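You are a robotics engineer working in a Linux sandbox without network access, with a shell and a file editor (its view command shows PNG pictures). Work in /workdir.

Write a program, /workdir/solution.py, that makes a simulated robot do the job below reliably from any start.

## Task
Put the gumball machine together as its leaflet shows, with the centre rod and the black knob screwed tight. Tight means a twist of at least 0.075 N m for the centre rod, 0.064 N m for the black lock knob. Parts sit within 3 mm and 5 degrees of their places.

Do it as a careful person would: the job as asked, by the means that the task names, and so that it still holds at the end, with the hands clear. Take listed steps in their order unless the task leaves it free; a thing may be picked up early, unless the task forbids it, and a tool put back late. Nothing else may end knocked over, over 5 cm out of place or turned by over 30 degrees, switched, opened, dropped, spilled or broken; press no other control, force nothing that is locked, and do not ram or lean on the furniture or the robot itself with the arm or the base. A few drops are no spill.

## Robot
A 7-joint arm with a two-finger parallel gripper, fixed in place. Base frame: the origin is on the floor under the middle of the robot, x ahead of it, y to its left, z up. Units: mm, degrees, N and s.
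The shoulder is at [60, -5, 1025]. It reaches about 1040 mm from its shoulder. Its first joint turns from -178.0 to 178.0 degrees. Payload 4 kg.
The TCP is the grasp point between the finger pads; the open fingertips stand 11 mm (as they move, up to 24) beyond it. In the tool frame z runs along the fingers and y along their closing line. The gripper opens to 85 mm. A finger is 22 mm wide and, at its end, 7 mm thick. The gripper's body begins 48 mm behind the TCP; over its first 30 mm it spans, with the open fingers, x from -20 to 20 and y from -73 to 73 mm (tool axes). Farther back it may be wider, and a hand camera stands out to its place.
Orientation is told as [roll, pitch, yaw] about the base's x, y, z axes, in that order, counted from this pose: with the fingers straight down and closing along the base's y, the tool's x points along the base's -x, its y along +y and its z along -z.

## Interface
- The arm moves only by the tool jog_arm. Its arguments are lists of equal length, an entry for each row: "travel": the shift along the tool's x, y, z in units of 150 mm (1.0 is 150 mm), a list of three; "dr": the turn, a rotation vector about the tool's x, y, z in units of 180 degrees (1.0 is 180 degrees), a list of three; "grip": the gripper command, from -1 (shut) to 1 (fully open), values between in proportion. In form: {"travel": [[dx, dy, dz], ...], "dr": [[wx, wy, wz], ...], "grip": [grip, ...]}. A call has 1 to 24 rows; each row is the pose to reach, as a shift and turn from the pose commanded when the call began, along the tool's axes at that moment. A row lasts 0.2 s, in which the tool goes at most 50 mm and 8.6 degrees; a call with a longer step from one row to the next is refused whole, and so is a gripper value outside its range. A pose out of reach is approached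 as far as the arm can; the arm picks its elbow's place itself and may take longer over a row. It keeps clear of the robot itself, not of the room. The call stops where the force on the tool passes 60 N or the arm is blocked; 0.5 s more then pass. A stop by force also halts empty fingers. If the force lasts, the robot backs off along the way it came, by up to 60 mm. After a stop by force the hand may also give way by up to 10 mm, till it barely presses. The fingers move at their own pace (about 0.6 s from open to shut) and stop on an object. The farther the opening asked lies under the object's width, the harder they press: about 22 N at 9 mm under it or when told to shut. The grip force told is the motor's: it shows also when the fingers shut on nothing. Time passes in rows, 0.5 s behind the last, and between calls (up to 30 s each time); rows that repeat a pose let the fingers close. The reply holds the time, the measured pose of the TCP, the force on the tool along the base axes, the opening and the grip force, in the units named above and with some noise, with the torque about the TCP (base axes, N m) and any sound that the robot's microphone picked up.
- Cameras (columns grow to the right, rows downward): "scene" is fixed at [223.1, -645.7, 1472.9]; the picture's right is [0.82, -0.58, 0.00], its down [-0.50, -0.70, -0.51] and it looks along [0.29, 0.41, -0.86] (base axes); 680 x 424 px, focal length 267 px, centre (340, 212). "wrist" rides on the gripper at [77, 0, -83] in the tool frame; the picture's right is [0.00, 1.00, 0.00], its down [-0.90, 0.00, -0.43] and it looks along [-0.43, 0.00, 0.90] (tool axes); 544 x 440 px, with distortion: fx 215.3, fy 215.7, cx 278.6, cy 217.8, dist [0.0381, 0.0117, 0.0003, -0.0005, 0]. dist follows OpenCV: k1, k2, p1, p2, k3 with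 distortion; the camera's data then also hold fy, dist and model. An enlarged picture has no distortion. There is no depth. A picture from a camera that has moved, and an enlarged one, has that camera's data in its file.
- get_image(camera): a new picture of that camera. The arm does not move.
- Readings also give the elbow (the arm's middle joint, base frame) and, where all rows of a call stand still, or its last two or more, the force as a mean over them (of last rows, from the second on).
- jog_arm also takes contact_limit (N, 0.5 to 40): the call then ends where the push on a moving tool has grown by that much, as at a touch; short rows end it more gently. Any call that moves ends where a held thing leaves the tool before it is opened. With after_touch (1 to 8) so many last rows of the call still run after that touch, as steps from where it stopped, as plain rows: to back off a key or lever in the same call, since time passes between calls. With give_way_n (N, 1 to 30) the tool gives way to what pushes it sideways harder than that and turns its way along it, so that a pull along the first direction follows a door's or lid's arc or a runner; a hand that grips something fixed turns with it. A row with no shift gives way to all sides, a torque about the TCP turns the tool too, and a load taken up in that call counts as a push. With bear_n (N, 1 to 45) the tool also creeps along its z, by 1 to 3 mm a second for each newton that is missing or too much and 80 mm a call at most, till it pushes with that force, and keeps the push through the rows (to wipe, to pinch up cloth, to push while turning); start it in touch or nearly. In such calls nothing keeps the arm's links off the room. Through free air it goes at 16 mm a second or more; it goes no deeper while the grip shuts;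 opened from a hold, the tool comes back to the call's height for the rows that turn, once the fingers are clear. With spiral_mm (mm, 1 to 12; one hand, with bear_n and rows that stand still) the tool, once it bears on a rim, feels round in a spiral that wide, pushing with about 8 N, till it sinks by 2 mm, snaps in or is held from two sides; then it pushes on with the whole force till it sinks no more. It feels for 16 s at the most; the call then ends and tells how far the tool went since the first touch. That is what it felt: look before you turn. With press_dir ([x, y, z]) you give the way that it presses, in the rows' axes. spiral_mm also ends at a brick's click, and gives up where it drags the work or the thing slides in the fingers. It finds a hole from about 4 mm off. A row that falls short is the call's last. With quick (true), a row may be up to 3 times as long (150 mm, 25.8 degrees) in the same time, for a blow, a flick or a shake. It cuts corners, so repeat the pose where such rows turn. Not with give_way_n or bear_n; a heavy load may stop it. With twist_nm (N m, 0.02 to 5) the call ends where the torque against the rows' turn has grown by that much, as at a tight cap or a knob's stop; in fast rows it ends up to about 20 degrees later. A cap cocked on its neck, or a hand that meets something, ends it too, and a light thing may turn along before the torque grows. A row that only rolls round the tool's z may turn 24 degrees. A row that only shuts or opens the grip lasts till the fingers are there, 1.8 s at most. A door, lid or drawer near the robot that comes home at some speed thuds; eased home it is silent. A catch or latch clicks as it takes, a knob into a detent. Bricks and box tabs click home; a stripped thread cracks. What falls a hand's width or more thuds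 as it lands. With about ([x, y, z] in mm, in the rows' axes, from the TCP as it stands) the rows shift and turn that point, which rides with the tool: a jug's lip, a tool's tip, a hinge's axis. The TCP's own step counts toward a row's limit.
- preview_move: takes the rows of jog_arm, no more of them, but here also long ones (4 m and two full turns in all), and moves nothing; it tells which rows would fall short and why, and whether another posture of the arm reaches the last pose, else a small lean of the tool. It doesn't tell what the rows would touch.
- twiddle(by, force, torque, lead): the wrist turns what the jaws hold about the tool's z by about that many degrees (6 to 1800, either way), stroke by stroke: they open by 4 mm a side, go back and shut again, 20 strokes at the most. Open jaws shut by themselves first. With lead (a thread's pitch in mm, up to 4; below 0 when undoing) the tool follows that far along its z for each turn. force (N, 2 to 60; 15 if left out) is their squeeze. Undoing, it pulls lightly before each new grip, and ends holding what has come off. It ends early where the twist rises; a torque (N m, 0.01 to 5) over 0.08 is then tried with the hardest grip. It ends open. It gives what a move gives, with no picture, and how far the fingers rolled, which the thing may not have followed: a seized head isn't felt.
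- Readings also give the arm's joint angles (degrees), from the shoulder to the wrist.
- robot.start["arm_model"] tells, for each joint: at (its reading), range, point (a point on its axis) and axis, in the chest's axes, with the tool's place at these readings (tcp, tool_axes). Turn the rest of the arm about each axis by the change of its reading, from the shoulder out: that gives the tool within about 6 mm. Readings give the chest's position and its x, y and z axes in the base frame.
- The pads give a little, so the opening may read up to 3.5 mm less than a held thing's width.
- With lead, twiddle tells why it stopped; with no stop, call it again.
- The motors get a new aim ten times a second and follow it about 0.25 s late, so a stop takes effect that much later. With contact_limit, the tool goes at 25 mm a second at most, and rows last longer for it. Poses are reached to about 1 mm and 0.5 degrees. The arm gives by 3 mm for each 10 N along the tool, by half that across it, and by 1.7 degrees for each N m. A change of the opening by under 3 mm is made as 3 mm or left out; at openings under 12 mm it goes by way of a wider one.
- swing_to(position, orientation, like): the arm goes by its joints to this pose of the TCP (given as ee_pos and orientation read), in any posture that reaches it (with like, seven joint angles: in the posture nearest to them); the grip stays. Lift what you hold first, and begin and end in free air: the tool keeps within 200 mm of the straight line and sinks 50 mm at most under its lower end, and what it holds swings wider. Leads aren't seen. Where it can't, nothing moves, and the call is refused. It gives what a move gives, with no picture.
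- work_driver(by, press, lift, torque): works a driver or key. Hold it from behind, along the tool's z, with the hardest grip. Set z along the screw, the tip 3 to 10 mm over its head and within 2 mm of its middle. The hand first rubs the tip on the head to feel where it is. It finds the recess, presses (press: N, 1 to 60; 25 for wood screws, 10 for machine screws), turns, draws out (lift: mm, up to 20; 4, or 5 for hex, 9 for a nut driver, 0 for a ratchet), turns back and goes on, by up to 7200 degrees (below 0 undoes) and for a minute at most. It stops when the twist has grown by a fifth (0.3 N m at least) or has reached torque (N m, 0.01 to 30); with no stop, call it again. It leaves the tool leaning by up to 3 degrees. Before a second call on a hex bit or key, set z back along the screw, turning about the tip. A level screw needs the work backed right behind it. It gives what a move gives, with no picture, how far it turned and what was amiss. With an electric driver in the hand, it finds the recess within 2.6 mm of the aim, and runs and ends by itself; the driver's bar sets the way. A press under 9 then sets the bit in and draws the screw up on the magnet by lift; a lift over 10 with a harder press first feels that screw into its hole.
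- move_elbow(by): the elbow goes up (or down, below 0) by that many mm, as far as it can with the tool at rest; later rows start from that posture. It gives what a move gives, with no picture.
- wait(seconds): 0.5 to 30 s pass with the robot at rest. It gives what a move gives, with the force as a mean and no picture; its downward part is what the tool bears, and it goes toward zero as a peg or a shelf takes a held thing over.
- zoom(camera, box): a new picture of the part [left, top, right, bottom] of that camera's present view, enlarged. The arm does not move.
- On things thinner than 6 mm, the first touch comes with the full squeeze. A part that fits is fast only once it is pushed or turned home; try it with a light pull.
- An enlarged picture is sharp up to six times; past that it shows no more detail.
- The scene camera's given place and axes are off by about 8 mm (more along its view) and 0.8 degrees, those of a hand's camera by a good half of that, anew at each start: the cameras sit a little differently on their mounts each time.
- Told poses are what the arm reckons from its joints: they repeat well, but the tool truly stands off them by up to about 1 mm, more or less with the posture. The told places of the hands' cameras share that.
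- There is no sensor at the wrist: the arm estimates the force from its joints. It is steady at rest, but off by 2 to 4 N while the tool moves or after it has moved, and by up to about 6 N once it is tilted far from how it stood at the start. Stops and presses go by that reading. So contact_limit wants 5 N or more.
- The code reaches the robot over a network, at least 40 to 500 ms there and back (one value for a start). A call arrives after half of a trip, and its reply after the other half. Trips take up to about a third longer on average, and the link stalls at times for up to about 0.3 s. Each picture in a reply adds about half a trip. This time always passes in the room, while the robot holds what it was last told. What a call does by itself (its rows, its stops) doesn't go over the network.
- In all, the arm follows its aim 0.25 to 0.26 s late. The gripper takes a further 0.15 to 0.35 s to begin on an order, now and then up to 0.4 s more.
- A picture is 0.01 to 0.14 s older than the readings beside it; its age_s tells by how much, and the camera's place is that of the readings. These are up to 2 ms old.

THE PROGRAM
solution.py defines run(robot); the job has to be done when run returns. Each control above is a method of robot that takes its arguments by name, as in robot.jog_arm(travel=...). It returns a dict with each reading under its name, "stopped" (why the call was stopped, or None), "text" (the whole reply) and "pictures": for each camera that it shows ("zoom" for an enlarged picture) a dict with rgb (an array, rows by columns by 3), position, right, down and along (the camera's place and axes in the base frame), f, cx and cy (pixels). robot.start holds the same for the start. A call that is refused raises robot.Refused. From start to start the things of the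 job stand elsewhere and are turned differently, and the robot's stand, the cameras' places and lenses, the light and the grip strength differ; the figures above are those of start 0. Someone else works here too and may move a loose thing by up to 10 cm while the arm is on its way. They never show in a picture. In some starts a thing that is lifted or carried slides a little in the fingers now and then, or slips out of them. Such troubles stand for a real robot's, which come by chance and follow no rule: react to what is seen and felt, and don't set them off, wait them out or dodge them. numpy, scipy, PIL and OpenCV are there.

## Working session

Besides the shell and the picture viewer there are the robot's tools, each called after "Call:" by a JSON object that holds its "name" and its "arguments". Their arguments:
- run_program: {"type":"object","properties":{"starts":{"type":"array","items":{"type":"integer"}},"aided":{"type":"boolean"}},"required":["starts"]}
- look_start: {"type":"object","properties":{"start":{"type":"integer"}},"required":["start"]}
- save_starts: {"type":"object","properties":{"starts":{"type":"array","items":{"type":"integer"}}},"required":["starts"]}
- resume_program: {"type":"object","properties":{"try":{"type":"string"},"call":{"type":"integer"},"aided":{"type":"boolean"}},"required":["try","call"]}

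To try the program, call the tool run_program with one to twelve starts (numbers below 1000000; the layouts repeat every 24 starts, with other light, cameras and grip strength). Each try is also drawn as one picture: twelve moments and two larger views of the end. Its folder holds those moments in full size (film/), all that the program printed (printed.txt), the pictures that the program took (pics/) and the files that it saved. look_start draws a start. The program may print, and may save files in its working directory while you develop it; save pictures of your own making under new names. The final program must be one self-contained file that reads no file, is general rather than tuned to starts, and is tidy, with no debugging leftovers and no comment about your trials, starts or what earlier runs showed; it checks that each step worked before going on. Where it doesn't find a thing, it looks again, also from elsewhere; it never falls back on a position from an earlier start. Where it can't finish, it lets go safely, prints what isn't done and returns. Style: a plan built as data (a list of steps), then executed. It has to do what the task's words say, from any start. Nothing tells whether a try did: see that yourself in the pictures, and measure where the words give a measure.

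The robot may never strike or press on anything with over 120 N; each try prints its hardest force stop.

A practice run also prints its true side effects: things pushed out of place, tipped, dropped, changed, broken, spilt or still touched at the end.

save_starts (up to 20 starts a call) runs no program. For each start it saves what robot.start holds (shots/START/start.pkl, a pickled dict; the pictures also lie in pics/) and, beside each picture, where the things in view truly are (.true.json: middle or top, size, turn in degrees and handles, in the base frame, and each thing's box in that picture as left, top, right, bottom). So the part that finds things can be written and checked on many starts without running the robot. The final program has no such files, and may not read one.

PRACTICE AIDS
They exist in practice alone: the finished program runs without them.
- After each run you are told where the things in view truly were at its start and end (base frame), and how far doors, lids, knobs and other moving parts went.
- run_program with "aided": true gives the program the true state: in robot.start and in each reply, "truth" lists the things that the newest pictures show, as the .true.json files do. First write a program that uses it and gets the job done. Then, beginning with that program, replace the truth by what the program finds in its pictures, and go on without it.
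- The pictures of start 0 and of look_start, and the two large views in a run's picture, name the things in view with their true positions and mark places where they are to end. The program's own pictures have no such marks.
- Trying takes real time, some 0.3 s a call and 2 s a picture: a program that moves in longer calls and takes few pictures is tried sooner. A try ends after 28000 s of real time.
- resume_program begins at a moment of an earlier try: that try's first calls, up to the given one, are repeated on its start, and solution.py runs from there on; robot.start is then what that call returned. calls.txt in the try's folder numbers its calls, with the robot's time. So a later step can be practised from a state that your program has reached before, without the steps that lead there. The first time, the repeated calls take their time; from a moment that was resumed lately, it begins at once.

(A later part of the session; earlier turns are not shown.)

```bash
cd /workdir && ls && wc -l src/*.py dev/*.py && cat mk.sh && cat src/a_frames.py src/b_models.py
```

```text
__pycache__
dev
mk.sh
mont.py
pics
runs
shots
solution.py
src
start0
tmp
   115 src/a_frames.py
   305 src/b_models.py
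   339 src/c_vision.py
   143 src/d_arm.py
   113 src/e_room.py
    62 src/f_grasps.py
   180 src/g_plans.py
   146 src/h_looking.py
   138 src/i_handling.py
   152 src/j_assembly.py
    34 dev/dim.py
    22 dev/e1.py
    29 dev/e2.py
    26 dev/e3.py
    29 dev/ld.py
    88 dev/lib0.py
    45 dev/m1.py
    42 dev/m2.py
    23 dev/m3.py
    32 dev/m4.py
    65 dev/meas.py
    22 dev/p1.py
    35 dev/plan.py
    14 dev/sheet.py
    11 dev/show.py
    13 dev/t1.py
    25 dev/t2.py
    10 dev/t3.py
    20 dev/t4.py
    10 dev/t5.py
    13 dev/t6.py
    13 dev/t7.py
    19 dev/t8.py
    61 dev/tail.py
  2394 total
#!/bin/sh
cd /workdir; cat src/*.py "$@" > solution.py; python3 -m py_compile solution.py; wc -l solution.py
"""Puts the gumball machine together in the order of its leaflet.

Every part has an edge model that is fitted to pictures of the hand camera: where it lies, how
it sits in the fingers, and whether it has come to rest in its place. Lengths are in mm, angles
in degrees, and a pose is a 4 x 4 matrix.
"""
import copy
from dataclasses import dataclass, replace
from functools import cached_property, lru_cache
from itertools import islice

import cv2
import numpy as np
from scipy.spatial.transform import Rotation


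class Setback(Exception):
    """Something did not work out; the step may be tried again."""


# ---------------------------------------------------------------------------------- frames

X, Y, Z = np.eye(3)


def length(v):
    return np.sqrt(np.einsum("...i,...i", v, v))


def unit(v):
    return v / (length(v)[..., None] + 1e-12)


def wrap(angle, period=360):
    return (angle + period / 2) % period - period / 2


def angle_between(a, b):
    return np.degrees(np.arccos(np.clip(unit(a) @ unit(b), -1, 1)))


def bearing(v):
    return np.degrees(np.arctan2(v[1], v[0]))


def toward(angle):
    return np.array([np.cos(np.radians(angle)), np.sin(np.radians(angle)), 0.0])


def shift(offset):
    pose = np.eye(4)
    pose[:3, 3] = offset
    return pose


def turn(rotation, centre=(0, 0, 0)):
    """The turn by a rotation vector about a point."""
    pose = np.eye(4)
    pose[:3, :3] = cv2.Rodrigues(np.radians(np.asarray(rotation, float)))[0]
    pose[:3, 3] = centre - pose[:3, :3] @ centre
    return pose


def raised(pose, height):
    return shift(Z * height) @ pose


def standing(place, yaw=0.0):
    return shift(place) @ turn(Z * yaw)


def inverse(pose):
    result = np.eye(4)
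    result[:3, :3] = pose[:3, :3].T
    result[:3, 3] = -pose[:3, :3].T @ pose[:3, 3]
    return result


def apply(pose, points):
    points = np.asarray(points, float)
    return cv2.transform(points.reshape(-1, 1, 3), pose[:3]).reshape(points.shape) if points.size else points


def place_of(pose):
    return pose[:3, 3]


def yaw_of(pose):
    return bearing(pose[:3, 0])


def lean_of(pose):
    return angle_between(pose[:3, 2], Z)


def rotation_of(pose):
    return Rotation.from_matrix(pose[:3, :3]).as_rotvec(degrees=True)


def gap_between(a, b):
    """The distance and the angle between two poses."""
    step = inverse(a) @ b
    return length(place_of(step)), length(rotation_of(step))


def motion(amounts):
    """Three shifts and three turns as a pose."""
    return shift(amounts[:3]) @ turn(amounts[3:])


def hand_pose(place, facing, tilt=0.0):
    """Fingers down with the camera on the side `facing`, the tips tilted toward that side."""
    return standing(place, facing) @ turn(X * 180) @ turn(Y * tilt)


# ---------------------------------------------------------------------------------- shapes

SIGHT_STEPS = np.geomspace(0.8, 220, 56)


def within(points, low, high):
    inside = True
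    for axis, (least, most) in enumerate(zip(low, high)):
        inside = inside & (points[..., axis] > least) & (points[..., axis] < most)
    return inside


def line(a, b, spacing=2.5):
    """Points along a straight edge, each with the edge's direction."""
    a, b = np.array(a, float), np.array(b, float)
    count = max(2, round(np.linalg.norm(b - a) / spacing))
    points = a + (b - a) * ((np.arange(count) + 0.5) / count)[:, None]
    return np.hstack([points, np.tile(unit(b - a), (count, 1))])


def ring(radius, z, x=0.0, y=0.0, span=(0, 360), count=None):
    count = count or int(np.clip(radius * 2.2, 24, 90))
    angles = span[0] + (np.arange(count) + 0.5) / count * (span[1] - span[0])
    out = np.array([toward(angle) for angle in angles])
    return np.hstack([out * radius + (x, y, z), np.cross(Z, out)])


def rectangle(x0, x1, y0, y1, z, corner=0.0, spacing=2.5):
    a, b, c, d = x0 + corner, x1 - corner, y0 + corner, y1 - corner
    edges = [line((a, y, z), (b, y, z), spacing) for y in (y0, y1)]
    edges += [line((x, c, z), (x, d, z), spacing) for x in (x0, x1)]
    if corner:
        edges += [ring(corner, z, x, y, (90 * k, 90 * k + 90), 3)
                  for k, (x, y) in enumerate([(b, d), (a, d), (a, c), (b, c)])]
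    return np.vstack(edges)


def uprights(xs, ys, z0, z1, spacing=2.5):
    return np.vstack([line((x, y, z0), (x, y, z1), spacing) for x in xs for y in ys])


def moved(pose, edges):
    return np.concatenate([apply(pose, edges[..., :3]), edges[..., 3:] @ pose[:3, :3].T], -1)


def box(x0, x1, y0, y1, z0, z1, corner=0.0):
    """A solid: a box with rounded upright edges; the last entry is the radius of a bore."""
    return ((x0 + x1) / 2, (y0 + y1) / 2, (z0 + z1) / 2,
            abs(x1 - x0) / 2, abs(y1 - y0) / 2, abs(z1 - z0) / 2, corner, 0.0)


def tube(bore, radius, z0, z1):
    return box(-radius, radius, -radius, radius, z0, z1, radius)[:-1] + (bore,)


class Shape:
    """Solids, for room and for what they hide, and the edges that a picture shows of them."""

    def __init__(self, solids, top=(), others=(), pillars=(), ball=None, paint=None, swatch=None,
                 period=0, disc=False, faint=0.36):
        self.solids = np.array(solids, float)
        self.top = np.vstack([np.zeros((0, 6)), *top])        # edges that always show from above
        self.others = np.vstack([np.zeros((0, 6)), *others])
        self.pillars = pillars                                # (radius, z0, z1) of upright cylinders
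        self.ball = ball                                      # (radius, z) of a glass sphere
        self.paint = paint                                    # the colour at the swatch's points
        self.swatch = None if swatch is None else swatch[:, :3]
        self.period = period                                  # the turn after which it looks the same
        self.disc = disc                                      # round, but for some marks
        self.faint = faint                                    # with less support it counts as not seen
        self.low = (self.solids[:, :3] - self.solids[:, 3:6]).min(0)
        self.high = (self.solids[:, :3] + self.solids[:, 3:6]).max(0)
        self.centre = (self.low + self.high) / 2
        self.radius = np.linalg.norm(self.high - self.centre)

    def distance(self, points, cap):
        """How far points lie outside the solids, up to a cap; below zero inside."""
        nearest = np.full(len(points), float(cap))
        reach = max(cap, 0)
        near = np.flatnonzero(within(points, self.low - reach, self.high + reach))
        for x, y, z, dx, dy, dz, corner, bore in self.solids if len(near) else ():
            close = near[abs(points[near, 2] - z) < dz + reach]
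            u, v, w = (abs(points[close] - (x, y, z)) - (dx - corner, dy - corner, dz)).T
            side = np.hypot(np.maximum(u, 0), np.maximum(v, 0)) + np.minimum(np.maximum(u, v), 0) - corner
            if bore:
                side = np.maximum(side, bore - corner - side)
            gap = np.hypot(np.maximum(side, 0), np.maximum(w, 0)) + np.minimum(np.maximum(side, w), 0)
            nearest[close] = np.minimum(nearest[close], gap)
        return nearest

    @cached_property
    def skin(self):
        """Points all over the solids' surface."""
        patches = []
        for x, y, z, dx, dy, dz, corner, _ in self.solids:
            spacing = np.clip(min(dx, dy) / 3, 4, 14)
            rim = rectangle(x - dx, x + dx, y - dy, y + dy, 0, min(corner, dx, dy), spacing)[:, :3]
            if corner == dx:
                rim = ring(dx, 0, x, y, count=max(12, int(6.3 * dx / spacing)))[:, :3]
            elif not corner:
                rim = np.vstack([rim, [(x + a, y + b, 0) for a in (-dx, dx) for b in (-dy, dy)]])
            patches += [rim + Z * level for level in np.linspace(z - dz, z + dz, int(2 * dz / spacing) + 2)]
        return np.vstack(patches)

    def around(self, point, reach):
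        """The same shape with only the edges near a point."""
        part = copy.copy(self)
        part.top, part.others = (edges[length(edges[:, :3] - point) < reach] for edges in (self.top, self.others))
        part.pillars = [pillar for pillar in self.pillars if pillar[2] > point[2] - reach]
        part.paint = None
        return part

    def outlines(self, eyes):
        """The edges of the round sides as seen from each of some places."""
        found = [np.zeros((len(eyes), 0, 6))]
        side = unit(np.cross(Z, eyes))[:, None]
        for radius, z0, z1 in self.pillars:
            axis = line(Z * z0, Z * z1)
            sight = np.maximum(np.linalg.norm(eyes[:, :2], axis=1), radius)[:, None, None]
            sine = radius / sight
            for sign in (1, -1):
                offset = radius * (sign * side * np.sqrt(1 - sine ** 2) + np.cross(side, Z) * sine)
                found.append(axis + np.concatenate([offset, 0 * offset], 2))
        if self.ball:
            radius, z = self.ball
            back = (eyes - Z * z)[:, None]
            sine = radius / np.linalg.norm(back, axis=2, keepdims=True)
            up = np.cross(unit(back), side)
            cos, sin = ring(1, 0, count=90).T[:2, :, None]
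            points = Z * z + radius * (unit(back) * sine + (side * cos + up * sin) * np.sqrt(1 - sine ** 2))
            found.append(np.concatenate([points, up * cos - side * sin], 2))
        return np.concatenate(found, 1)

    def edges(self, eye):
        """The edges that the shape itself does not hide from an eye."""
        edges = np.vstack([self.top, self.others, self.outlines(eye[None])[0]])
        return edges if self.ball else edges[~self.hides(edges[:, :3], eye, -0.1)]

    def hides(self, points, eye, margin):
        """Which lines of sight from points to an eye come within a margin of the solids."""
        sight = eye - points
        closest = np.clip(((self.centre - points) * unit(sight)).sum(1), 0, length(sight))
        hidden = length(points + unit(sight) * closest[:, None] - self.centre) < self.radius
        steps = np.minimum(SIGHT_STEPS + max(margin, 0) * 4, length(sight[hidden])[:, None] - 30)
        samples = points[hidden, None] + unit(sight[hidden])[:, None] * steps[..., None]
        hidden[hidden] = (self.distance(samples.reshape(-1, 3), margin) < margin).reshape(steps.shape).any(1)
        return hidden


def face_plate(height):
    """The solid and the edges of the plate by which a front part slides in the rails."""
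    top = ([line((-28, y, height - 0.2), (28, y, height - 0.2), 2.5) for y in (-3.8, -0.2)]
           + [line((x, -2.8, height - 0.2), (x, -1.2, height - 0.2), 0.12) for x in (-29.8, 29.8)])
    return (box(-29.7, 29.7, -3.7, -0.3, 0.3, height - 0.3), np.vstack(top),
            np.vstack([uprights((-29.8, 29.8), (-3.8, -0.2), 2, height - 1, spacing=3.5),
                       rectangle(-29.8, 29.8, -3.8, -0.2, 0.2, spacing=3.5)]))


def body_shape():
    sides = (1, -1)
    return Shape(
        [box(-60, 60, -66, 60, 0, 11, 15), box(-47.5, 47.5, -47.5, 47.5, 11, 93.6, 12), tube(0, 8, 94, 127)]
        + [box(30.6 * s, 37 * s, -57.6, -47, 11, 93) for s in sides]
        + [box(25.2 * s, 30.6 * s, -57.6, -53.3, 11, 93) for s in sides],
        top=[rectangle(-47.6, 47.6, -47.6, 47.6, 93.9, 12), ring(6.4, 129, count=36), ring(5.3, 129, count=36)]
        + [rectangle(33.2 * s, 37 * s, -57.6, -46.6, 94.4, spacing=1.5) for s in sides]
        + [line((25.4 * s, -57.6, 94.4), (30.4 * s, -57.6, 94.4), 1.2) for s in sides],
        others=[rectangle(-59.4, 59.4, -65.4, 59.4, 11.2, 15, spacing=3.5),
                uprights((-37, -25.2, 25.2, 37), (-57.7,), 14, 92, spacing=5)],
        paint="red", swatch=rectangle(-36, 36, -36, 36, 94, spacing=18), period=360)


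def chute_shape():
    plate, plate_top, plate_sides = face_plate(35)
    return Shape(
        [plate, box(-16.4, 16.4, -27.5, -25.6, 1.9, 17.6), box(-16.4, 16.4, -27.5, -4, 1.9, 3.3)]
        + [box(14.8 * s, 16.4 * s, -25.6, -4, 1.9, 19.5) for s in (1, -1)],
        top=[plate_top, line((-15.5, -27.7, 17.8), (15.5, -27.7, 17.8), 1.8)]
        + [line((x, -24.5, 19.7), (x, -5.5, 19.7), 1.8) for x in (-16.55, -14.65, 14.65, 16.55)],
        others=[plate_sides, rectangle(-16.6, 16.6, -27.7, -4, 1.7, spacing=3.5),
                uprights((-16.6, 16.6), (-27.7,), 3, 17, spacing=3.5)],
        paint="plain", swatch=rectangle(-15, 15, -25, -2, 20, spacing=10), period=360)


def coin_shape():
    plate, plate_top, plate_sides = face_plate(47)
    boss = moved(shift((0, 0, 18)) @ turn(X * 90), ring(13, 9.7))
    return Shape(
        [plate, box(-4.6, 4.6, -27.4, -9.5, 6, 26.6), box(-9.5, 9.5, -9.5, -4, 9.5, 26.5)],
        top=[plate_top, rectangle(-4.8, 4.8, -27.6, -9.8, 26.8, 2.3, spacing=1.2)],
        others=[plate_sides, boss],
        paint="gold", swatch=np.vstack([line((-26, -2, 47), (26, -2, 47), 9), line((0, -24, 29), (0, -12, 29), 4)]),
        period=360)


def wheel_shape():
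    pockets = [ring(11.4, 10, *toward(angle)[:2] * 30) for angle in (0, 120, 240)]
    return Shape([tube(8.8, 45.9, 0, 9.9), tube(8.8, 14.9, 10, 20), tube(8.8, 13, 20, 21.9)],
                 top=[ring(46, 10), ring(8.7, 22), ring(13, 22), *pockets],
                 others=[ring(46, 0), ring(15, 20)], paint="light", swatch=ring(43.5, 10, count=12), period=120, disc=True)


def plate_shape():
    springs = [line((27, y + side, 3.7), (42, y + side, 3.7)) for y in (-7, 0, 7) for side in (-1.5, 1.5)]
    return Shape([tube(15.7, 50, 0, 2.5), tube(15.7, 20.4, 2.5, 14.9), box(26, 43, -8, 8, 2.5, 3.5)],
                 top=[ring(50.1, 2.6), ring(15.6, 15), ring(20.5, 15), ring(10.7, 2.7, -31.5, count=48)],
                 others=[ring(20.5, 2.7), *springs], paint="plain", swatch=ring(46, 3, count=12),
                 period=360, disc=True)


def tray_shape():
    return Shape([box(-118, 118, -158, 158, 0, 1, 14)]
                 + [box(112 * s, 119 * s, -150, 150, 0, 11.5) for s in (1, -1)]
                 + [box(-110, 110, 152 * s, 159 * s, 0, 11.5) for s in (1, -1)],
                 top=[rectangle(-119.5, 119.5, -159.5, 159.5, 11.6, 12, spacing=8)],
                 others=[rectangle(-114.5, 114.5, -154.5, 154.5, 11.6, 8, spacing=8)],
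                 paint="plain", swatch=rectangle(-105, 105, -145, 145, 4, spacing=40), period=180, faint=0.26)


def leaflet_shape():
    width, height, lean = 212, 303, 29
    sheet = turn(X * (90 - lean))
    slabs = [(z, (z + 20) * np.tan(np.radians(lean))) for z in np.arange(0, 250, 20)]
    return Shape([box(1 - width, width - 1, y + 1, 188, z, z + 20) for z, y in slabs],
                 top=[moved(sheet, line((-width, 0, 0), (width, 0, 0), 6))]
                 + [moved(sheet, line((x, 0, 0), (x, height / 3, 0), 2.5)) for x in (-width, width)],
                 paint="light", swatch=moved(sheet, line((9 - width, 4, 0), (width - 9, 4, 0), 30)),
                 period=360, faint=0.3)


SHAPES = {
    "body": body_shape(),
    "chute": chute_shape(),
    "coin mechanism": coin_shape(),
    "hopper": Shape([tube(8.8, 53, 0, 3.9), tube(52.8, 55.9, 3.5, 23.9)],
                    top=[ring(56, 24), ring(52.7, 24), ring(8.7, 4, count=36)], others=[ring(56, 3.5)],
                    paint="red", swatch=ring(28, 4, count=12)),
    "dosing wheel": wheel_shape(),
    "brush plate": plate_shape(),
    "centre rod": Shape([tube(0, 3.9, 0, 125), tube(0, 6.9, 10, 14), tube(0, 7.7, 40, 69.8)],
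                        top=[ring(3, 126.8, count=16), ring(7.85, 69.9)],
                        others=[ring(7.85, 39.9), ring(7, 14.1), ring(4, 113.5, count=16), ring(4, 70, count=16)],
                        pillars=[(4, 72, 123), (8.15, 41, 69), (4, 15, 38), (4, 2, 9)],
                        paint="plain", swatch=line(Z * 42, Z * 66, 6), faint=0.33),
    "globe": Shape([tube(46, 49, 0, 10), tube(48, 57, 10, 24), tube(56, 61, 24, 62), tube(50, 58, 62, 76),
                    tube(38, 50, 76, 86), tube(27, 42, 86, 92), tube(26.4, 29, 92, 104)],
                   top=[ring(26.4, 103.8), ring(26.4, 91.7)], others=[ring(29, 103.9), ring(45.8, 0.4)],
                   ball=(60.9, 44), faint=0.25),
    "lid": Shape([tube(4.8, 24, 0, 8), tube(4.8, 34.8, 8, 9.9), tube(4.8, 24, 10, 14), tube(4.8, 12.9, 14, 25.9)],
                 top=[ring(35, 10), ring(13, 26), ring(4.7, 26)], others=[ring(13, 17)],
                 paint="red", swatch=ring(26, 14, count=12)),
    "knob": Shape([tube(0, 14.1, 0, 14.4), tube(0, 9, 14, 17.5)],
                  top=[ring(14.3, 14.5, count=48)], others=[ring(14.3, 0.2, count=48)], pillars=[(14.5, 1, 14)],
                  paint="dark", swatch=ring(10, 16, count=10)),
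    "first tray": tray_shape(),
    "second tray": tray_shape(),
    "leaflet": leaflet_shape(),
}


def finger_length(opening):
    """How far the fingertips stand beyond the TCP; they swing forward as they close."""
    return np.sqrt(57.15 ** 2 - (opening / 2 - 5) ** 2) - 32.9


@lru_cache(maxsize=None)
def hand_shape(opening):
    half, tip = opening / 2, finger_length(opening)
    solids = [box(-20, 20, -64, 64, -78, -48), box(-38, 38, -45, 45, -140, -78, 30), tube(0, 48, -310, -135),
              box(60, 103, -19, 19, -116, -76), box(38, 85, -48, 48, -175, -112), box(-68, -38, -22, 22, -175, -115)]
    for side in (1, -1):
        solids += [box(-11, 11, side * half, side * (half + 7.5), tip - 20, tip),
                   box(-11, 11, side * half, side * (half + 13), tip - 38, tip - 20),
                   box(-14, 14, side * (half + 2), side * (half + 31), tip - 56, tip - 38),
                   box(-20, 20, side * half * 0.6, side * (half + 16), -48, tip - 40),
                   box(-14, 14, side * half, side * (0.55 * half + 50), -48, tip - 52)]
    return Shape(solids)


@dataclass
class Thing:
    shape: Shape
    pose: np.ndarray

    @property
    def middle(self):
        return apply(self.pose, self.shape.centre)

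    def room_to(self, other, cap):
        """How far the other thing is away, up to a cap; below zero where they overlap."""
        if length(self.middle - other.middle) > self.shape.radius + other.shape.radius + cap:
            return cap
        return min(two.shape.distance(apply(inverse(two.pose) @ one.pose, one.shape.skin), cap).min()
                   for one, two in ((self, other), (other, self)))

    def covers(self, points):
        """Which points lie over or under its footprint."""
        local = apply(inverse(self.pose), points)[:, :2]
        if self.shape.period and not self.shape.disc:
            return within(local, self.shape.low[:2], self.shape.high[:2])
        return length(local) < self.shape.high[0]

    @property
    def bottom(self):
        return apply(self.pose, self.shape.skin)[:, 2].min()
```

```bash
cd /workdir && cat src/c_vision.py
```

```text
# -------------------------------------------------------------------------------- pictures

DIRECTIONS = 12
SLACKS = (2, 5, 9)


def camera_pose(picture):
    pose = shift(picture["position"])
    axes = np.transpose([picture["right"], picture["down"], picture["along"]])
    pose[:3, :3] = Rotation.from_matrix(axes).as_matrix()
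    return pose


class View:
    """A picture without distortion, with its camera's pose and the hand's pose and opening."""

    def __init__(self, picture, camera, tool=None, opening=None):
        self.rgb = np.asarray(picture["rgb"])
        self.lens = np.array([[picture["f"], 0, picture["cx"] - 0.5],
                              [0, picture.get("fy", picture["f"]), picture["cy"] - 0.5], [0, 0, 1]])
        self.camera, self.tool, self.opening = camera, tool, opening
        self.size = np.array(self.rgb.shape[1::-1])
        self.spread = {}

    @property
    def eye(self):
        return place_of(self.camera)

    def project(self, points):
        matrix = self.lens @ inverse(self.camera)[:3]
        pixels = cv2.perspectiveTransform(points.reshape(-1, 1, 3), matrix) if points.size else points
        return pixels.reshape(*points.shape[:-1], 2)

    def onto_level(self, pixels, z):
        """Where the pixels' lines of sight meet a level plane."""
        rays = np.c_[pixels, np.ones(len(pixels))] @ (self.camera[:3, :3] @ np.linalg.inv(self.lens)).T
        return self.eye + rays * ((z - self.eye[2]) / np.minimum(rays[:, 2], -1e-3))[:, None]

    def shows(self, pixels):
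        return within(pixels, (3, 3), self.size - 6)

    def scale(self, point):
        """Pixels to the mm at a point."""
        return self.lens[0, 0] / max(apply(inverse(self.camera), point)[2], 1)

    def trace(self, edges):
        """The pixels of edge points and the edges' normals there."""
        pixels = self.project(edges[..., :3])
        along = unit(self.project(edges[..., :3] + 0.1 * edges[..., 3:]) - pixels)
        return pixels, along[..., ::-1] * (1, -1)

    def look_up(self, picture, pixels, outside, layer=0):
        """The values of a picture, or of layers of one, at pixels."""
        width, height = self.size
        column, row = np.moveaxis((pixels + 0.5).astype(np.int32), -1, 0)
        return np.where(self.shows(pixels), picture.take((layer * height + row) * width + column, mode="clip"), outside)

    @cached_property
    def tone(self):
        return cv2.GaussianBlur(np.sqrt(self.rgb.astype(np.float32)) * 16, (0, 0), 0.9)

    @cached_property
    def contrast(self):
        """For each direction of the normal and each pixel, how clearly a sharp edge passes (0 to 255)."""
        gx, gy = (cv2.Sobel(self.tone, cv2.CV_32F, *order, scale=1 / 8) for order in ((1, 0), (0, 1)))
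        xx, yy, xy = (cv2.GaussianBlur(np.einsum("ijk,ijk->ij", a, b), (0, 0), 0.8)
                      for a, b in ((gx, gx), (gy, gy), (gx, gy)))
        slope = np.sqrt(np.hypot(xx - yy, 2 * xy))
        ridge = np.maximum(slope - 0.8 * cv2.GaussianBlur(slope, (0, 0), 3), 0)
        strength = (255 * ridge / (ridge + 2.5 * np.median(slope) + 0.3)).astype(np.uint8)
        angle = (np.degrees(np.arctan2(2 * xy, xx - yy)) % 360 / 2).astype(np.uint8)
        match = np.cos(np.radians(np.arange(256) + 0.5 - np.arange(0, 180, 180 / DIRECTIONS)[:, None])) ** 16
        return [cv2.multiply(strength, cv2.LUT(angle, table), scale=1 / 255) for table in (255 * match).astype(np.uint8)]

    def evidence(self, pixels, normals, slack):
        """How clearly (0 to 1) an edge of the right direction passes within `slack` pixels of each pixel."""
        slack = min(SLACKS, key=lambda known: abs(known - slack))
        if slack not in self.spread:
            disc = cv2.getStructuringElement(cv2.MORPH_ELLIPSE, (slack // 2 * 2 + 1,) * 2)
            self.spread[slack] = np.array([cv2.GaussianBlur(cv2.dilate(layer, disc), (0, 0), slack / 2.5)
                                           for layer in self.contrast])
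        angle = np.arctan2(normals[..., 1], normals[..., 0], dtype=np.float32)
        layer = (angle * (DIRECTIONS / np.pi) + DIRECTIONS + 0.5).astype(np.int32) % DIRECTIONS
        return self.look_up(self.spread[slack], pixels, 0, layer) / np.float32(255)

    def offsets(self, pixels, normals, reach):
        """How far along its normal the best edge lies from each pixel, and how much it counts."""
        steps = np.arange(-reach - 1, reach + 1.01, 0.5)
        along = normals[:, ::-1] * (1, -1)
        profile = 0
        for aside in (-3, -1.5, 0, 1.5, 3):
            grid = ((pixels + along * aside)[:, None] + normals[:, None] * steps[:, None]).astype(np.float32)
            profile = profile + cv2.remap(self.tone, grid, None, cv2.INTER_LINEAR, borderMode=cv2.BORDER_REPLICATE) / 5
        slope = length(profile[:, 2:] - profile[:, :-2])
        left, middle, right, steps = slope[:, :-2], slope[:, 1:-1], slope[:, 2:], steps[2:-2]
        merit = np.sqrt(middle) * ((middle >= left) & (middle >= right)) * np.exp(-(steps / reach) ** 2)
        best = np.arange(len(pixels)), merit.argmax(1)
        left, middle, right = left[best], middle[best], right[best]
        fraction = np.clip((right - left) / (4 * middle - 2 * left - 2 * right + 1e-6), -0.5, 0.5)
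        weight = (merit[best] > 0) * middle ** 2 / (middle ** 2 + (2.5 * self.grain) ** 2)
        return steps[best[1]] + fraction / 2, weight * self.shows(pixels)

    @cached_property
    def grain(self):
        return float(np.median(length(np.diff(self.tone[::3], axis=1)))) + 0.15

    @cached_property
    def paints(self):
        colour = cv2.GaussianBlur(self.rgb.astype(np.float32), (0, 0), 0.8) + 4
        red, green, blue = colour.transpose(2, 0, 1)
        value = (red + green + blue) / 3
        around = cv2.resize(cv2.medianBlur(cv2.resize(value.astype(np.uint8), (68, 55)), 31), self.size) + 1.0
        span = np.maximum.reduce([red, green, blue]) - np.minimum.reduce([red, green, blue])
        gold = (red > 1.35 * blue) & (green > 1.3 * blue) & (green > 0.55 * red) & (red > 0.92 * green)
        glare = (value > 1.3 * around) & (cv2.blur(gold.astype(np.float32), (13, 13)) > 0.05)
        return {"red": (red > 1.45 * green) & (red > 1.45 * blue) & (green < 1.35 * blue), "gold": gold | glare,
                "light": (span < 0.45 * value) & (value > 0.9 * around),
                "dark": value < 0.8 * around, "plain": span < 0.3 * value}

    def busy(self, points, reach):
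        """How clearly (0 to 1) any edge shows near each of some points; fully outside the picture."""
        size = int(2 * reach * self.scale(points.mean(0))) + 1
        edges = cv2.dilate(cv2.blur(np.max(self.contrast, 0), (3, 3)), np.ones((size, size), np.uint8))
        return self.look_up(edges, self.project(points), 255) / 255

    def painted(self, points, paint):
        """Which of the points have a colour; those outside the picture count half."""
        return self.look_up(self.paints[paint], self.project(points), 0.5)


@dataclass
class Fit:
    pose: np.ndarray
    support: float      # how well the edges in view agree with the pictures, 0 to 1
    seen: float         # the share of the edges that is in view
    merit: float        # the sum of what speaks for the pose, less what chance would give


def edges_in_view(shape, pose, view, blinds=()):
    """The shape's edges that a view shows past the hand and other things, and their share."""
    edges = moved(pose, shape.edges(apply(inverse(pose), view.eye)))
    count = len(edges)
    edges = edges[view.shows(view.project(edges[:, :3]))]
    if view.tool is not None:
        blinds = [*blinds, (hand_shape(round(view.opening)), view.tool, 0.4)]
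    for blind, where, margin in blinds:
        back = inverse(where)
        edges = edges[~blind.hides(apply(back, edges[:, :3]), apply(back, view.eye), margin)]
    return edges, len(edges) / max(count, 1)


def pixel_rates(view, points, axes):
    """How the points' pixels move with the six small motions in the frame `axes`."""
    pixels, back = view.project(points), inverse(axes)
    return np.stack([view.project(apply(axes @ motion(0.01 * step) @ back, points)) - pixels
                     for step in np.eye(6)], 2) / 0.01


def search(sights, axes, spread, count=3):
    """The best few distinct motions within `spread` that lay the edges onto the pictures' edges."""
    free = spread > 0
    random = np.random.default_rng(0)
    traces = []
    for view, edges in sights:
        edges = edges[::len(edges) * len(sights) // 240 + 1]
        traces.append((view, *view.trace(edges), pixel_rates(view, edges[:, :3], axes)))
    sway = np.sqrt(np.mean(np.vstack([(rates ** 2).sum(1) for *_, rates in traces]), 0)) + 1e-6

    def best_around(centre, ranges, tries):
        pixels = np.maximum(ranges * sway, 1)[free]
        slack = max(1, 1.3 * (np.prod(2 * pixels) / tries) ** (1 / free.sum()))
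        amounts = centre + np.vstack([np.zeros(6), random.uniform(-1, 1, (tries, 6)) * ranges])
        scores = sum(view.evidence(at + (amounts @ rates.reshape(-1, 6).T).reshape(-1, *at.shape), normals, slack).sum(1)
                     for view, at, normals, rates in traces)
        return amounts[np.argsort(-scores)], min(slack, 9)

    ranked, slack = best_around(np.zeros(6), spread, 3000)
    found = []
    while len(ranked) and len(found) < count:
        near = np.minimum(spread, 2 * slack / sway)
        found.append(best_around(ranked[0], near, 800)[0][0])
        ranked = ranked[(abs(ranked - ranked[0]) * sway).max(1) > 2.5 * slack]
    return found


def misfit(view, edges, reach):
    """The edges' normals in the picture, their offsets from its edges, and robust weights."""
    pixels, normals = view.trace(edges)
    offsets, weights = view.offsets(pixels, normals, reach)
    return normals, offsets, weights / (1 + (offsets / (reach / 3.5)) ** 2)


def settle(sights, axes, spread):
    """The small motion that lays the edges exactly onto the pictures' edges."""
    total = np.eye(4)
    stiffness = np.diag(1 / np.maximum(spread, 1e-4) ** 2)
    for reach in (5, 4, 3, 3, 2, 2, 2):
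        left, right = stiffness.copy(), np.zeros(6)
        for view, edges in sights:
            edges = moved(total, edges)
            normals, offsets, weights = misfit(view, edges, reach)
            rates = np.einsum("mi,mij->mj", normals, pixel_rates(view, edges[:, :3], axes))
            left += (rates.T * weights) @ rates / 4
            right += (rates.T * weights) @ offsets / 4
        total = axes @ motion(np.linalg.solve(left, right)) @ inverse(axes) @ total
    return total


def judge(shape, pose, views, blinds=(), slack=2):
    scores, shares, colours = [np.zeros(0)], [0.0], []
    for view in views:
        edges, share = edges_in_view(shape, pose, view, blinds)
        if len(edges) > 10:
            scores.append(view.evidence(*view.trace(edges), slack))
            shares.append(share)
            if shape.paint:
                colours.append(view.painted(apply(pose, shape.swatch), shape.paint).mean())
    scores = np.concatenate(scores)
    colour = min(1, 0.3 + 1.4 * np.mean(colours)) if colours else 1
    scores *= colour
    return Fit(pose, scores.sum() / max(len(scores), 1), max(shares), (scores - 0.15).sum())


def fit(shape, pose, views, spread, blinds=(), axes=None, give=None, trust=1.03):
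    """Fits a shape near a pose.

    `spread` is the range searched for the three shifts and three turns in the frame `axes` (the
    base's axes at the shape's middle, if none is given), and `give` how readily each of them
    yields in the fine fit. A pose farther off has to be `trust` times as good as the nearest.
    """
    def sights_at(where):
        sights = [(view, edges_in_view(shape, where, view, blinds)[0]) for view in views]
        return [(view, edges) for view, edges in sights if len(edges) > 10]

    def settled(amounts):
        guess = axes @ motion(amounts) @ inverse(axes) @ pose
        for _ in range(2):
            guess = settle(sights_at(guess), axes, np.array(give or spread, float)) @ guess
        return judge(shape, guess, views, blinds)

    axes = shift(apply(pose, shape.centre)) if axes is None else axes
    sights = sights_at(pose)
    if not sights:
        return Fit(pose, 0.0, 0.0, 0.0)
    nearest = settled(np.zeros(6))
    best = max(map(settled, search(sights, axes, np.array(spread, float))), key=lambda found: found.merit)
    return best if best.merit > trust * nearest.merit else nearest


def best_turned(shape, pose, views, step, blinds=()):
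    """The pose, turned about its own axis by that multiple of a step at which it looks right."""
    turned = [pose @ turn(Z * yaw) for yaw in np.arange(0, shape.period, step)]
    return max(turned, key=lambda pose: judge(shape, pose, views, blinds, 5).support)


def scan(shape, rest, view, taken=(), count=4):
    """The likeliest poses in a view, with their scores, of a shape that lies like `rest` anywhere.

    Places within the `taken` things are left out.
    """
    def scores(pose, shifts, samples):
        outlines = shape.outlines(apply(inverse(pose), view.eye - shifts))
        chosen = np.linspace(0, len(shape.top) + outlines.shape[1] - 1, samples).astype(int)
        top = moved(pose, shape.top[chosen[chosen < len(shape.top)]])
        edges = np.concatenate([np.broadcast_to(top, (len(shifts), *top.shape)),
                                moved(pose, outlines[:, chosen[len(top):] - len(shape.top)])], 1)
        edges[..., :3] += shifts[:, None]
        return view.evidence(*view.trace(edges), stride + 1).mean(1)

    stride = 4 if shape.radius < 150 else 8
    anchor = apply(rest, shape.top[:, :3].mean(0))
    grid = np.mgrid[2:view.size[0]:stride, 2:view.size[1]:stride].reshape(2, -1).T
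    if shape.radius < 40:
        busy = cv2.blur(np.max(view.contrast, 0), (int(shape.radius * view.scale(anchor)) + 3,) * 2)
        busy = view.look_up(busy, grid, 0)
        grid = grid[busy > np.quantile(busy, 0.6)]
    spots = view.onto_level(grid, anchor[2])
    spots = spots[length((spots - SHOULDER)[:, :2]) < 1150]
    for thing in taken:
        spots = spots[~thing.covers(spots)]
    yaws = [0] if shape.disc or not shape.period else np.arange(0, shape.period, np.clip(400 / shape.radius, 4, 10))
    found = []
    for yaw in yaws:
        pose, shifts = turn(Z * yaw, anchor) @ rest, spots - anchor
        colour = np.ones(len(shifts))
        if shape.paint:
            swatch = apply(pose, shape.swatch[::len(shape.swatch) // 8 + 1])
            colour = view.painted(swatch + shifts[:, None], shape.paint).mean(1)
        shifts, weight = shifts[colour > 0.3], np.minimum(1, 0.3 + colour[colour > 0.3])
        for samples, kept in ((48, 600), (160, 60)) if len(yaws) == 1 else ((16, 700), (40, 100), (120, 5)):
            merit = weight * np.concatenate([scores(pose, some, samples)
                                             for some in np.array_split(shifts, len(shifts) // 1000 + 1)])
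            best = np.argsort(-merit)[:kept]
            shifts, weight, merit = shifts[best], weight[best], merit[best]
        found += [(score, shift(offset) @ pose) for score, offset in zip(merit, shifts)]
    return distinct(shape, found, count)


def distinct(shape, found, count):
    """The best few of some scored poses, without those that repeat a better one."""
    kept = []
    for score, pose in sorted(found, key=lambda entry: -entry[0]):
        if all(length(apply(pose, shape.centre) - apply(other, shape.centre)) > max(10, shape.radius / 4)
               or not shape.disc and abs(wrap(yaw_of(pose) - yaw_of(other), shape.period or 1)) > 25
               for _, other in kept):
            kept.append((score, pose))
            if len(kept) == count:
                break
    return kept


def calibrate(shape, poses, views, mount):
    """The camera's pose on the hand, and the shape's pose, at which all views agree.

    `poses` are the shape's poses as fitted to each view alone with the present `mount`.
    """
    marks = []
    for pose, view in zip(poses, views):
        edges = edges_in_view(shape, pose, view)[0]
        normals, offsets, weights = misfit(view, edges, 2)
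        pixels = view.project(edges[:, :3]) + normals * offsets[:, None]
        marks.append((apply(inverse(pose), edges[:, :3]), pixels, normals, np.sqrt(weights)))

    def errors(amounts):
        pose = poses[0] @ motion(amounts[6:])
        for view in views:
            view.camera = view.tool @ mount @ motion(amounts[:6])
        return np.concatenate([((view.project(apply(pose, points)) - pixels) * normals).sum(1) * weights
                               for view, (points, pixels, normals, weights) in zip(views, marks)])

    amounts = np.zeros(12)
    stiffness = np.diag([0.1] * 3 + [10] * 3 + [0] * 3 + [1e6, 1e6, 0])
    for _ in range(6):
        now = errors(amounts)
        rates = np.array([(errors(amounts + 0.01 * step) - now) / 0.01 for step in np.eye(12)])
        amounts -= np.linalg.solve(rates @ rates.T + stiffness, rates @ now + stiffness @ amounts)
    return mount @ motion(amounts[:6]), poses[0] @ motion(amounts[6:]), np.sqrt(np.mean(errors(amounts) ** 2))
```

```bash
cd /workdir && cat src/d_arm.py src/e_room.py
```

```text
# ------------------------------------------------------------------------------------- arm

SHOULDER = np.array([60.0, 0.0, 1025.0])
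UPPER_ARM, FOREARM, HAND = 420.8, 314.4, 309.5
LONGEST_REACH, STEEPEST_NOD, WIDEST_ROLL = 724, 110, 162
WIDEST_OPENING = 85.2


def wrist_of(pose):
    return place_of(pose) - pose[:3, 2] * HAND - SHOULDER


def facing_of(pose):
    """The side of the hand on which the camera is."""
    return bearing(pose[:3, 0] + np.cross(Z, pose[:3, 1]))


def roll_of(pose):
    return wrap(facing_of(pose) - bearing(wrist_of(pose)))


def posture_for(pose):
    """Roughly the joints' angles at a pose, with the elbow up."""
    def corner(a, b, opposite):
        return np.degrees(np.arccos(np.clip((a * a + b * b - opposite ** 2) / (2 * a * b), -1, 1)))

    wrist = wrist_of(pose)
    lift = angle_between(wrist, Z) - corner(UPPER_ARM, length(wrist), FOREARM)
    bend = 180 - corner(UPPER_ARM, FOREARM, length(wrist))
    forearm = toward(bearing(wrist)) * np.sin(np.radians(lift + bend)) + Z * np.cos(np.radians(lift + bend))
    return [bearing(wrist), lift, 0, bend, 0, angle_between(forearm, pose[:3, 2]), roll_of(pose)]


def reachable(pose, slack=0.0):
    *_, nod, roll = posture_for(pose)
    return (330 - slack < length(wrist_of(pose)) < LONGEST_REACH + slack
            and nod < STEEPEST_NOD + slack and abs(roll) < WIDEST_ROLL + slack)


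def drawn_in(pose):
    """The pose, drawn toward the robot as far as the arm's length calls for."""
    wrist = wrist_of(pose)
    allowed = np.sqrt(max((LONGEST_REACH - 4) ** 2 - wrist[2] ** 2, 0))
    return shift(toward(bearing(wrist)) * min(0, allowed - length(wrist[:2]))) @ pose


def path(start, goal, stride, twist):
    """Poses on the straight way to a goal, rolling the way round that the last joint allows."""
    spin = roll_of(goal) - roll_of(start) + wrap(bearing(wrist_of(goal)) - bearing(wrist_of(start)))
    swing = rotation_of(inverse(start) @ turn(Z * -spin) @ goal)
    way = place_of(goal) - place_of(start)
    count = int(max(length(way) / stride, (abs(spin) + length(swing)) / twist)) + 1
    return [shift(way * share) @ turn(Z * spin * share, place_of(start)) @ start @ turn(swing * share)
            for share in np.arange(1, count + 1) / count]


class Arm:
    """The robot's controls, in terms of poses."""

    def __init__(self, robot):
        self.robot = robot
        self.grip = 1.0
        self.read(robot.start)
        self.lens = robot.start["pictures"]["wrist"]
        self.mount = inverse(self.pose) @ camera_pose(self.lens)

    def read(self, reply):
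        self.pose = shift(reply["ee_pos"])
        self.pose[:3, :3] = Rotation.from_euler("xyz", reply["orientation"], degrees=True).as_matrix() * (-1, 1, -1)
        self.opening = reply["opening"]
        self.force = np.array(reply["force"])
        self.joints = np.array(reply["joint angles"])
        return reply

    def jog(self, start, poses, **options):
        """Runs rows to poses reckoned from `start`; tells why they stopped, if they did."""
        steps = [inverse(start) @ pose for pose in poses]
        reply = self.read(self.robot.jog_arm(travel=[(place_of(step) / 150).tolist() for step in steps],
                                             dr=[(rotation_of(step) / 180).tolist() for step in steps],
                                             grip=[self.grip] * len(steps), **options))
        return reply["stopped"] or ("out of reach" if "out of reach" in reply["text"] else None)

    def follow(self, poses, **options):
        start = self.pose
        for part in np.array_split(poses, len(poses) // 23 + 1):
            stop = self.jog(start, [*part, part[-1]], **options)
            if stop:
                return stop
            start = part[-1]
        return None

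    def move(self, *goals, stride=35):
        poses = [self.pose]
        for goal in goals:
            poses += path(poses[-1], goal, stride, 8)
        stop = self.follow(poses[1:])
        if stop:
            raise Setback(f"the arm stopped on its way ({stop})")

    def trim(self, goal):
        """Goes a short way to a goal, and takes up what is left of it."""
        for _ in range(4):
            distance, angle = gap_between(self.pose, goal)
            if distance < 0.3 and angle < 0.25:
                return
            self.move(goal, stride=8)

    def feel(self, goal, stride, limit=7):
        """Moves toward a goal until something is touched; tells whether something was."""
        return self.follow(path(self.pose, goal, stride, 3), contact_limit=limit) is not None

    def open_to(self, opening):
        self.grip = float(np.clip(2 * opening / WIDEST_OPENING - 1, -1, 1))
        self.jog(self.pose, [self.pose] * 2)

    def twiddle(self, **options):
        """Turns what the fingers hold; tells whether the twist has stopped them."""
        stop = self.read(self.robot.twiddle(**options))["stopped"]
        self.grip = 2 * self.opening / WIDEST_OPENING - 1
        return "torque" in (stop or "")

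    def swing(self, goal):
        """Goes to a pose in the elbow-up posture, whatever posture the arm is in."""
        angles = Rotation.from_matrix(goal[:3, :3] * (-1, 1, -1)).as_euler("xyz", degrees=True)
        self.read(self.robot.swing_to(position=place_of(goal).tolist(), orientation=angles.tolist(),
                                      like=[float(angle) for angle in posture_for(goal)]))

    def view(self, point, width):
        """A picture by the hand camera, enlarged so that it spans `width` at a point."""
        camera = self.pose @ self.mount
        whole = View(self.lens, camera)
        half = whole.size / 2 * np.clip(width * whole.scale(point) / whole.size[1], 0.15, 1)
        middle = np.clip(whole.project(point), half, whole.size - half)
        frame = np.rint([*(middle - half), *(middle + half)]).astype(int).tolist()
        return View(self.robot.zoom(camera="wrist", box=frame)["pictures"]["zoom"], camera, self.pose, self.opening)

    def vantage(self, point, distance, facing, tilt):
        """The hand's pose from which the camera sees a point clear of the fingers."""
        pose = hand_pose(point, facing, tilt)
        sight = (pose @ self.mount @ turn(X * 14))[:3, 2]
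        return drawn_in(shift(-sight * distance) @ pose @ shift(-place_of(self.mount)))


# ------------------------------------------------------------------------------------ room

TRAYS = ("first tray", "second tray")
FURNISHINGS = (*TRAYS, "leaflet")
FRONT_PARTS = ("chute", "coin mechanism")
PLAINEST_FIRST = ("hopper", "lid", "dosing wheel", "brush plate", "coin mechanism", "globe", "chute", "knob",
                  "centre rod")
TRAY_FLOOR = 4
TIGHT, AMPLE = 1.5, 8


class Room:
    """What is known to stand on the table, and the ways past it."""

    def __init__(self):
        self.table = 740.0              # a common height, until the camera has measured it
        self.things = {}
        self.machine = ["body"]         # the things that have been put together
        self.lost = {}                  # where each missing thing was last known to be
        self.clutter = np.zeros((0, 3))     # places on the trays that did not look bare

    def others(self, *names):
        return [thing for name, thing in self.things.items() if name not in names]

    def blinds(self, name):
        return [(thing.shape, thing.pose, 0.0) for thing in self.others(name, "globe", *FURNISHINGS)]

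    def trays(self):
        return [self.things[name] for name in TRAYS if name in self.things]

    def lose(self, name):
        self.lost[name] = self.things.pop(name).middle

    def move_machine(self, pose):
        step = pose @ inverse(self.things["body"].pose)
        for name in self.machine:
            self.things[name].pose = step @ self.things[name].pose

    def refit(self, name, pose, views, spread=5.0):
        """Fits a thing that rests near a pose to the views that show it."""
        shape = SHAPES[name]
        if name in FURNISHINGS:
            return fit(shape, pose, views, (3 * spread, 3 * spread, 0, 0, 0, spread), self.blinds(name))
        views = [view for view in views if view.shows(view.project(apply(pose, shape.centre)))]
        pitch, yaw = 2 * spread * (name in FRONT_PARTS), 1.4 * spread * bool(shape.period)
        return fit(shape, pose, views, (spread, spread, min(spread, 4), pitch, 0, yaw), self.blinds(name),
                   axes=pose @ shift(shape.centre), give=(spread, spread, 1, max(pitch, 0.2), 0.2, yaw))

    def locate(self, name, views):
        """Searches views for a thing, wherever it lies; tells whether it was found."""
        shape = SHAPES[name]
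        large = name == "body" or name in FURNISHINGS
        rest = shift(Z * (self.table + (0 if large else 8 if name == "centre rod" else 2.5)))
        taken = self.others(name) if large else self.others(name, *TRAYS)
        guesses = distinct(shape, [guess for view in views for guess in scan(shape, rest, view, taken)], 6)
        poses = [pose for _, pose in guesses]
        if shape.disc:
            poses = [best_turned(shape, self.refit(name, pose, views).pose, views, 8) for pose in poses[:2]]
        fits = [self.refit(name, pose, views) for pose in poses]
        fits = [found for found in fits if found.seen > 0.4 and found.support > shape.faint
                and all(Thing(shape, found.pose).room_to(thing, 0) > -3.4 for thing in taken)]
        if fits:
            self.things[name] = Thing(shape, max(fits, key=lambda found: found.support).pose)
        return bool(fits)

    def tray_floors(self, spacing, border):
        """A grid of places over the trays' floors."""
        grid = np.mgrid[border - 110:110 - border + 1:spacing, border - 150:150 - border + 1:spacing].reshape(2, -1).T
        grid = np.c_[grid, np.full(len(grid), TRAY_FLOOR)]
        return np.vstack([np.zeros((0, 3))] + [apply(tray.pose, grid) for tray in self.trays()])

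    def note_clutter(self, views):
        places = self.tray_floors(6, 8)
        if len(places):
            self.clutter = places[np.min([view.busy(places, 3) for view in views], 0) > 0.22]

    def crowding(self, ghosts, ignored, yielding=()):
        """What it costs that things pass so near to others; infinite if one that stays is in the way."""
        cost = 0.0
        for name, thing in self.things.items():
            room = AMPLE if name in ignored else min(ghost.room_to(thing, AMPLE) for ghost in ghosts)
            if room < TIGHT and name not in yielding:
                return np.inf
            cost += 10 if room < TIGHT else (AMPLE - room) / 3
        return cost

    def clearance(self, movers, pose, cap):
        """The least room that things riding with a pose have to all others and to the table."""
        movers = [Thing(mover.shape, pose @ mover.pose) for mover in movers]
        return min([cap] + [mover.bottom - self.table for mover in movers]
                   + [mover.room_to(thing, cap) for mover in movers for thing in self.others()])

    def route(self, start, goal, movers):
        """Poses that lead to a goal clear of all things, as low as will do."""
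        margin = min(self.clearance(movers, end, 16) for end in (start, goal)) - 1.5

        def free(*stops):
            return all(reachable(pose, 6) and self.clearance(movers, pose, 16) > margin
                       for a, b in zip(stops, stops[1:]) for pose in path(a, b, 12, 8))

        def via(pose, level, inward):
            return drawn_in(raised(shift(toward(bearing(wrist_of(pose))) * -inward) @ pose, max(level - pose[2, 3], 0)))

        if free(start, goal):
            return [goal]
        for inward in (0, 70, 150):
            for level in np.arange(min(start[2, 3], goal[2, 3]) + 25, self.table + 420, 25):
                vias = [via(end, level, inward) for end in (start, goal)]
                if free(*vias) and free(start, vias[0]) and free(vias[1], goal):
                    return [*vias, goal]
        return None
```

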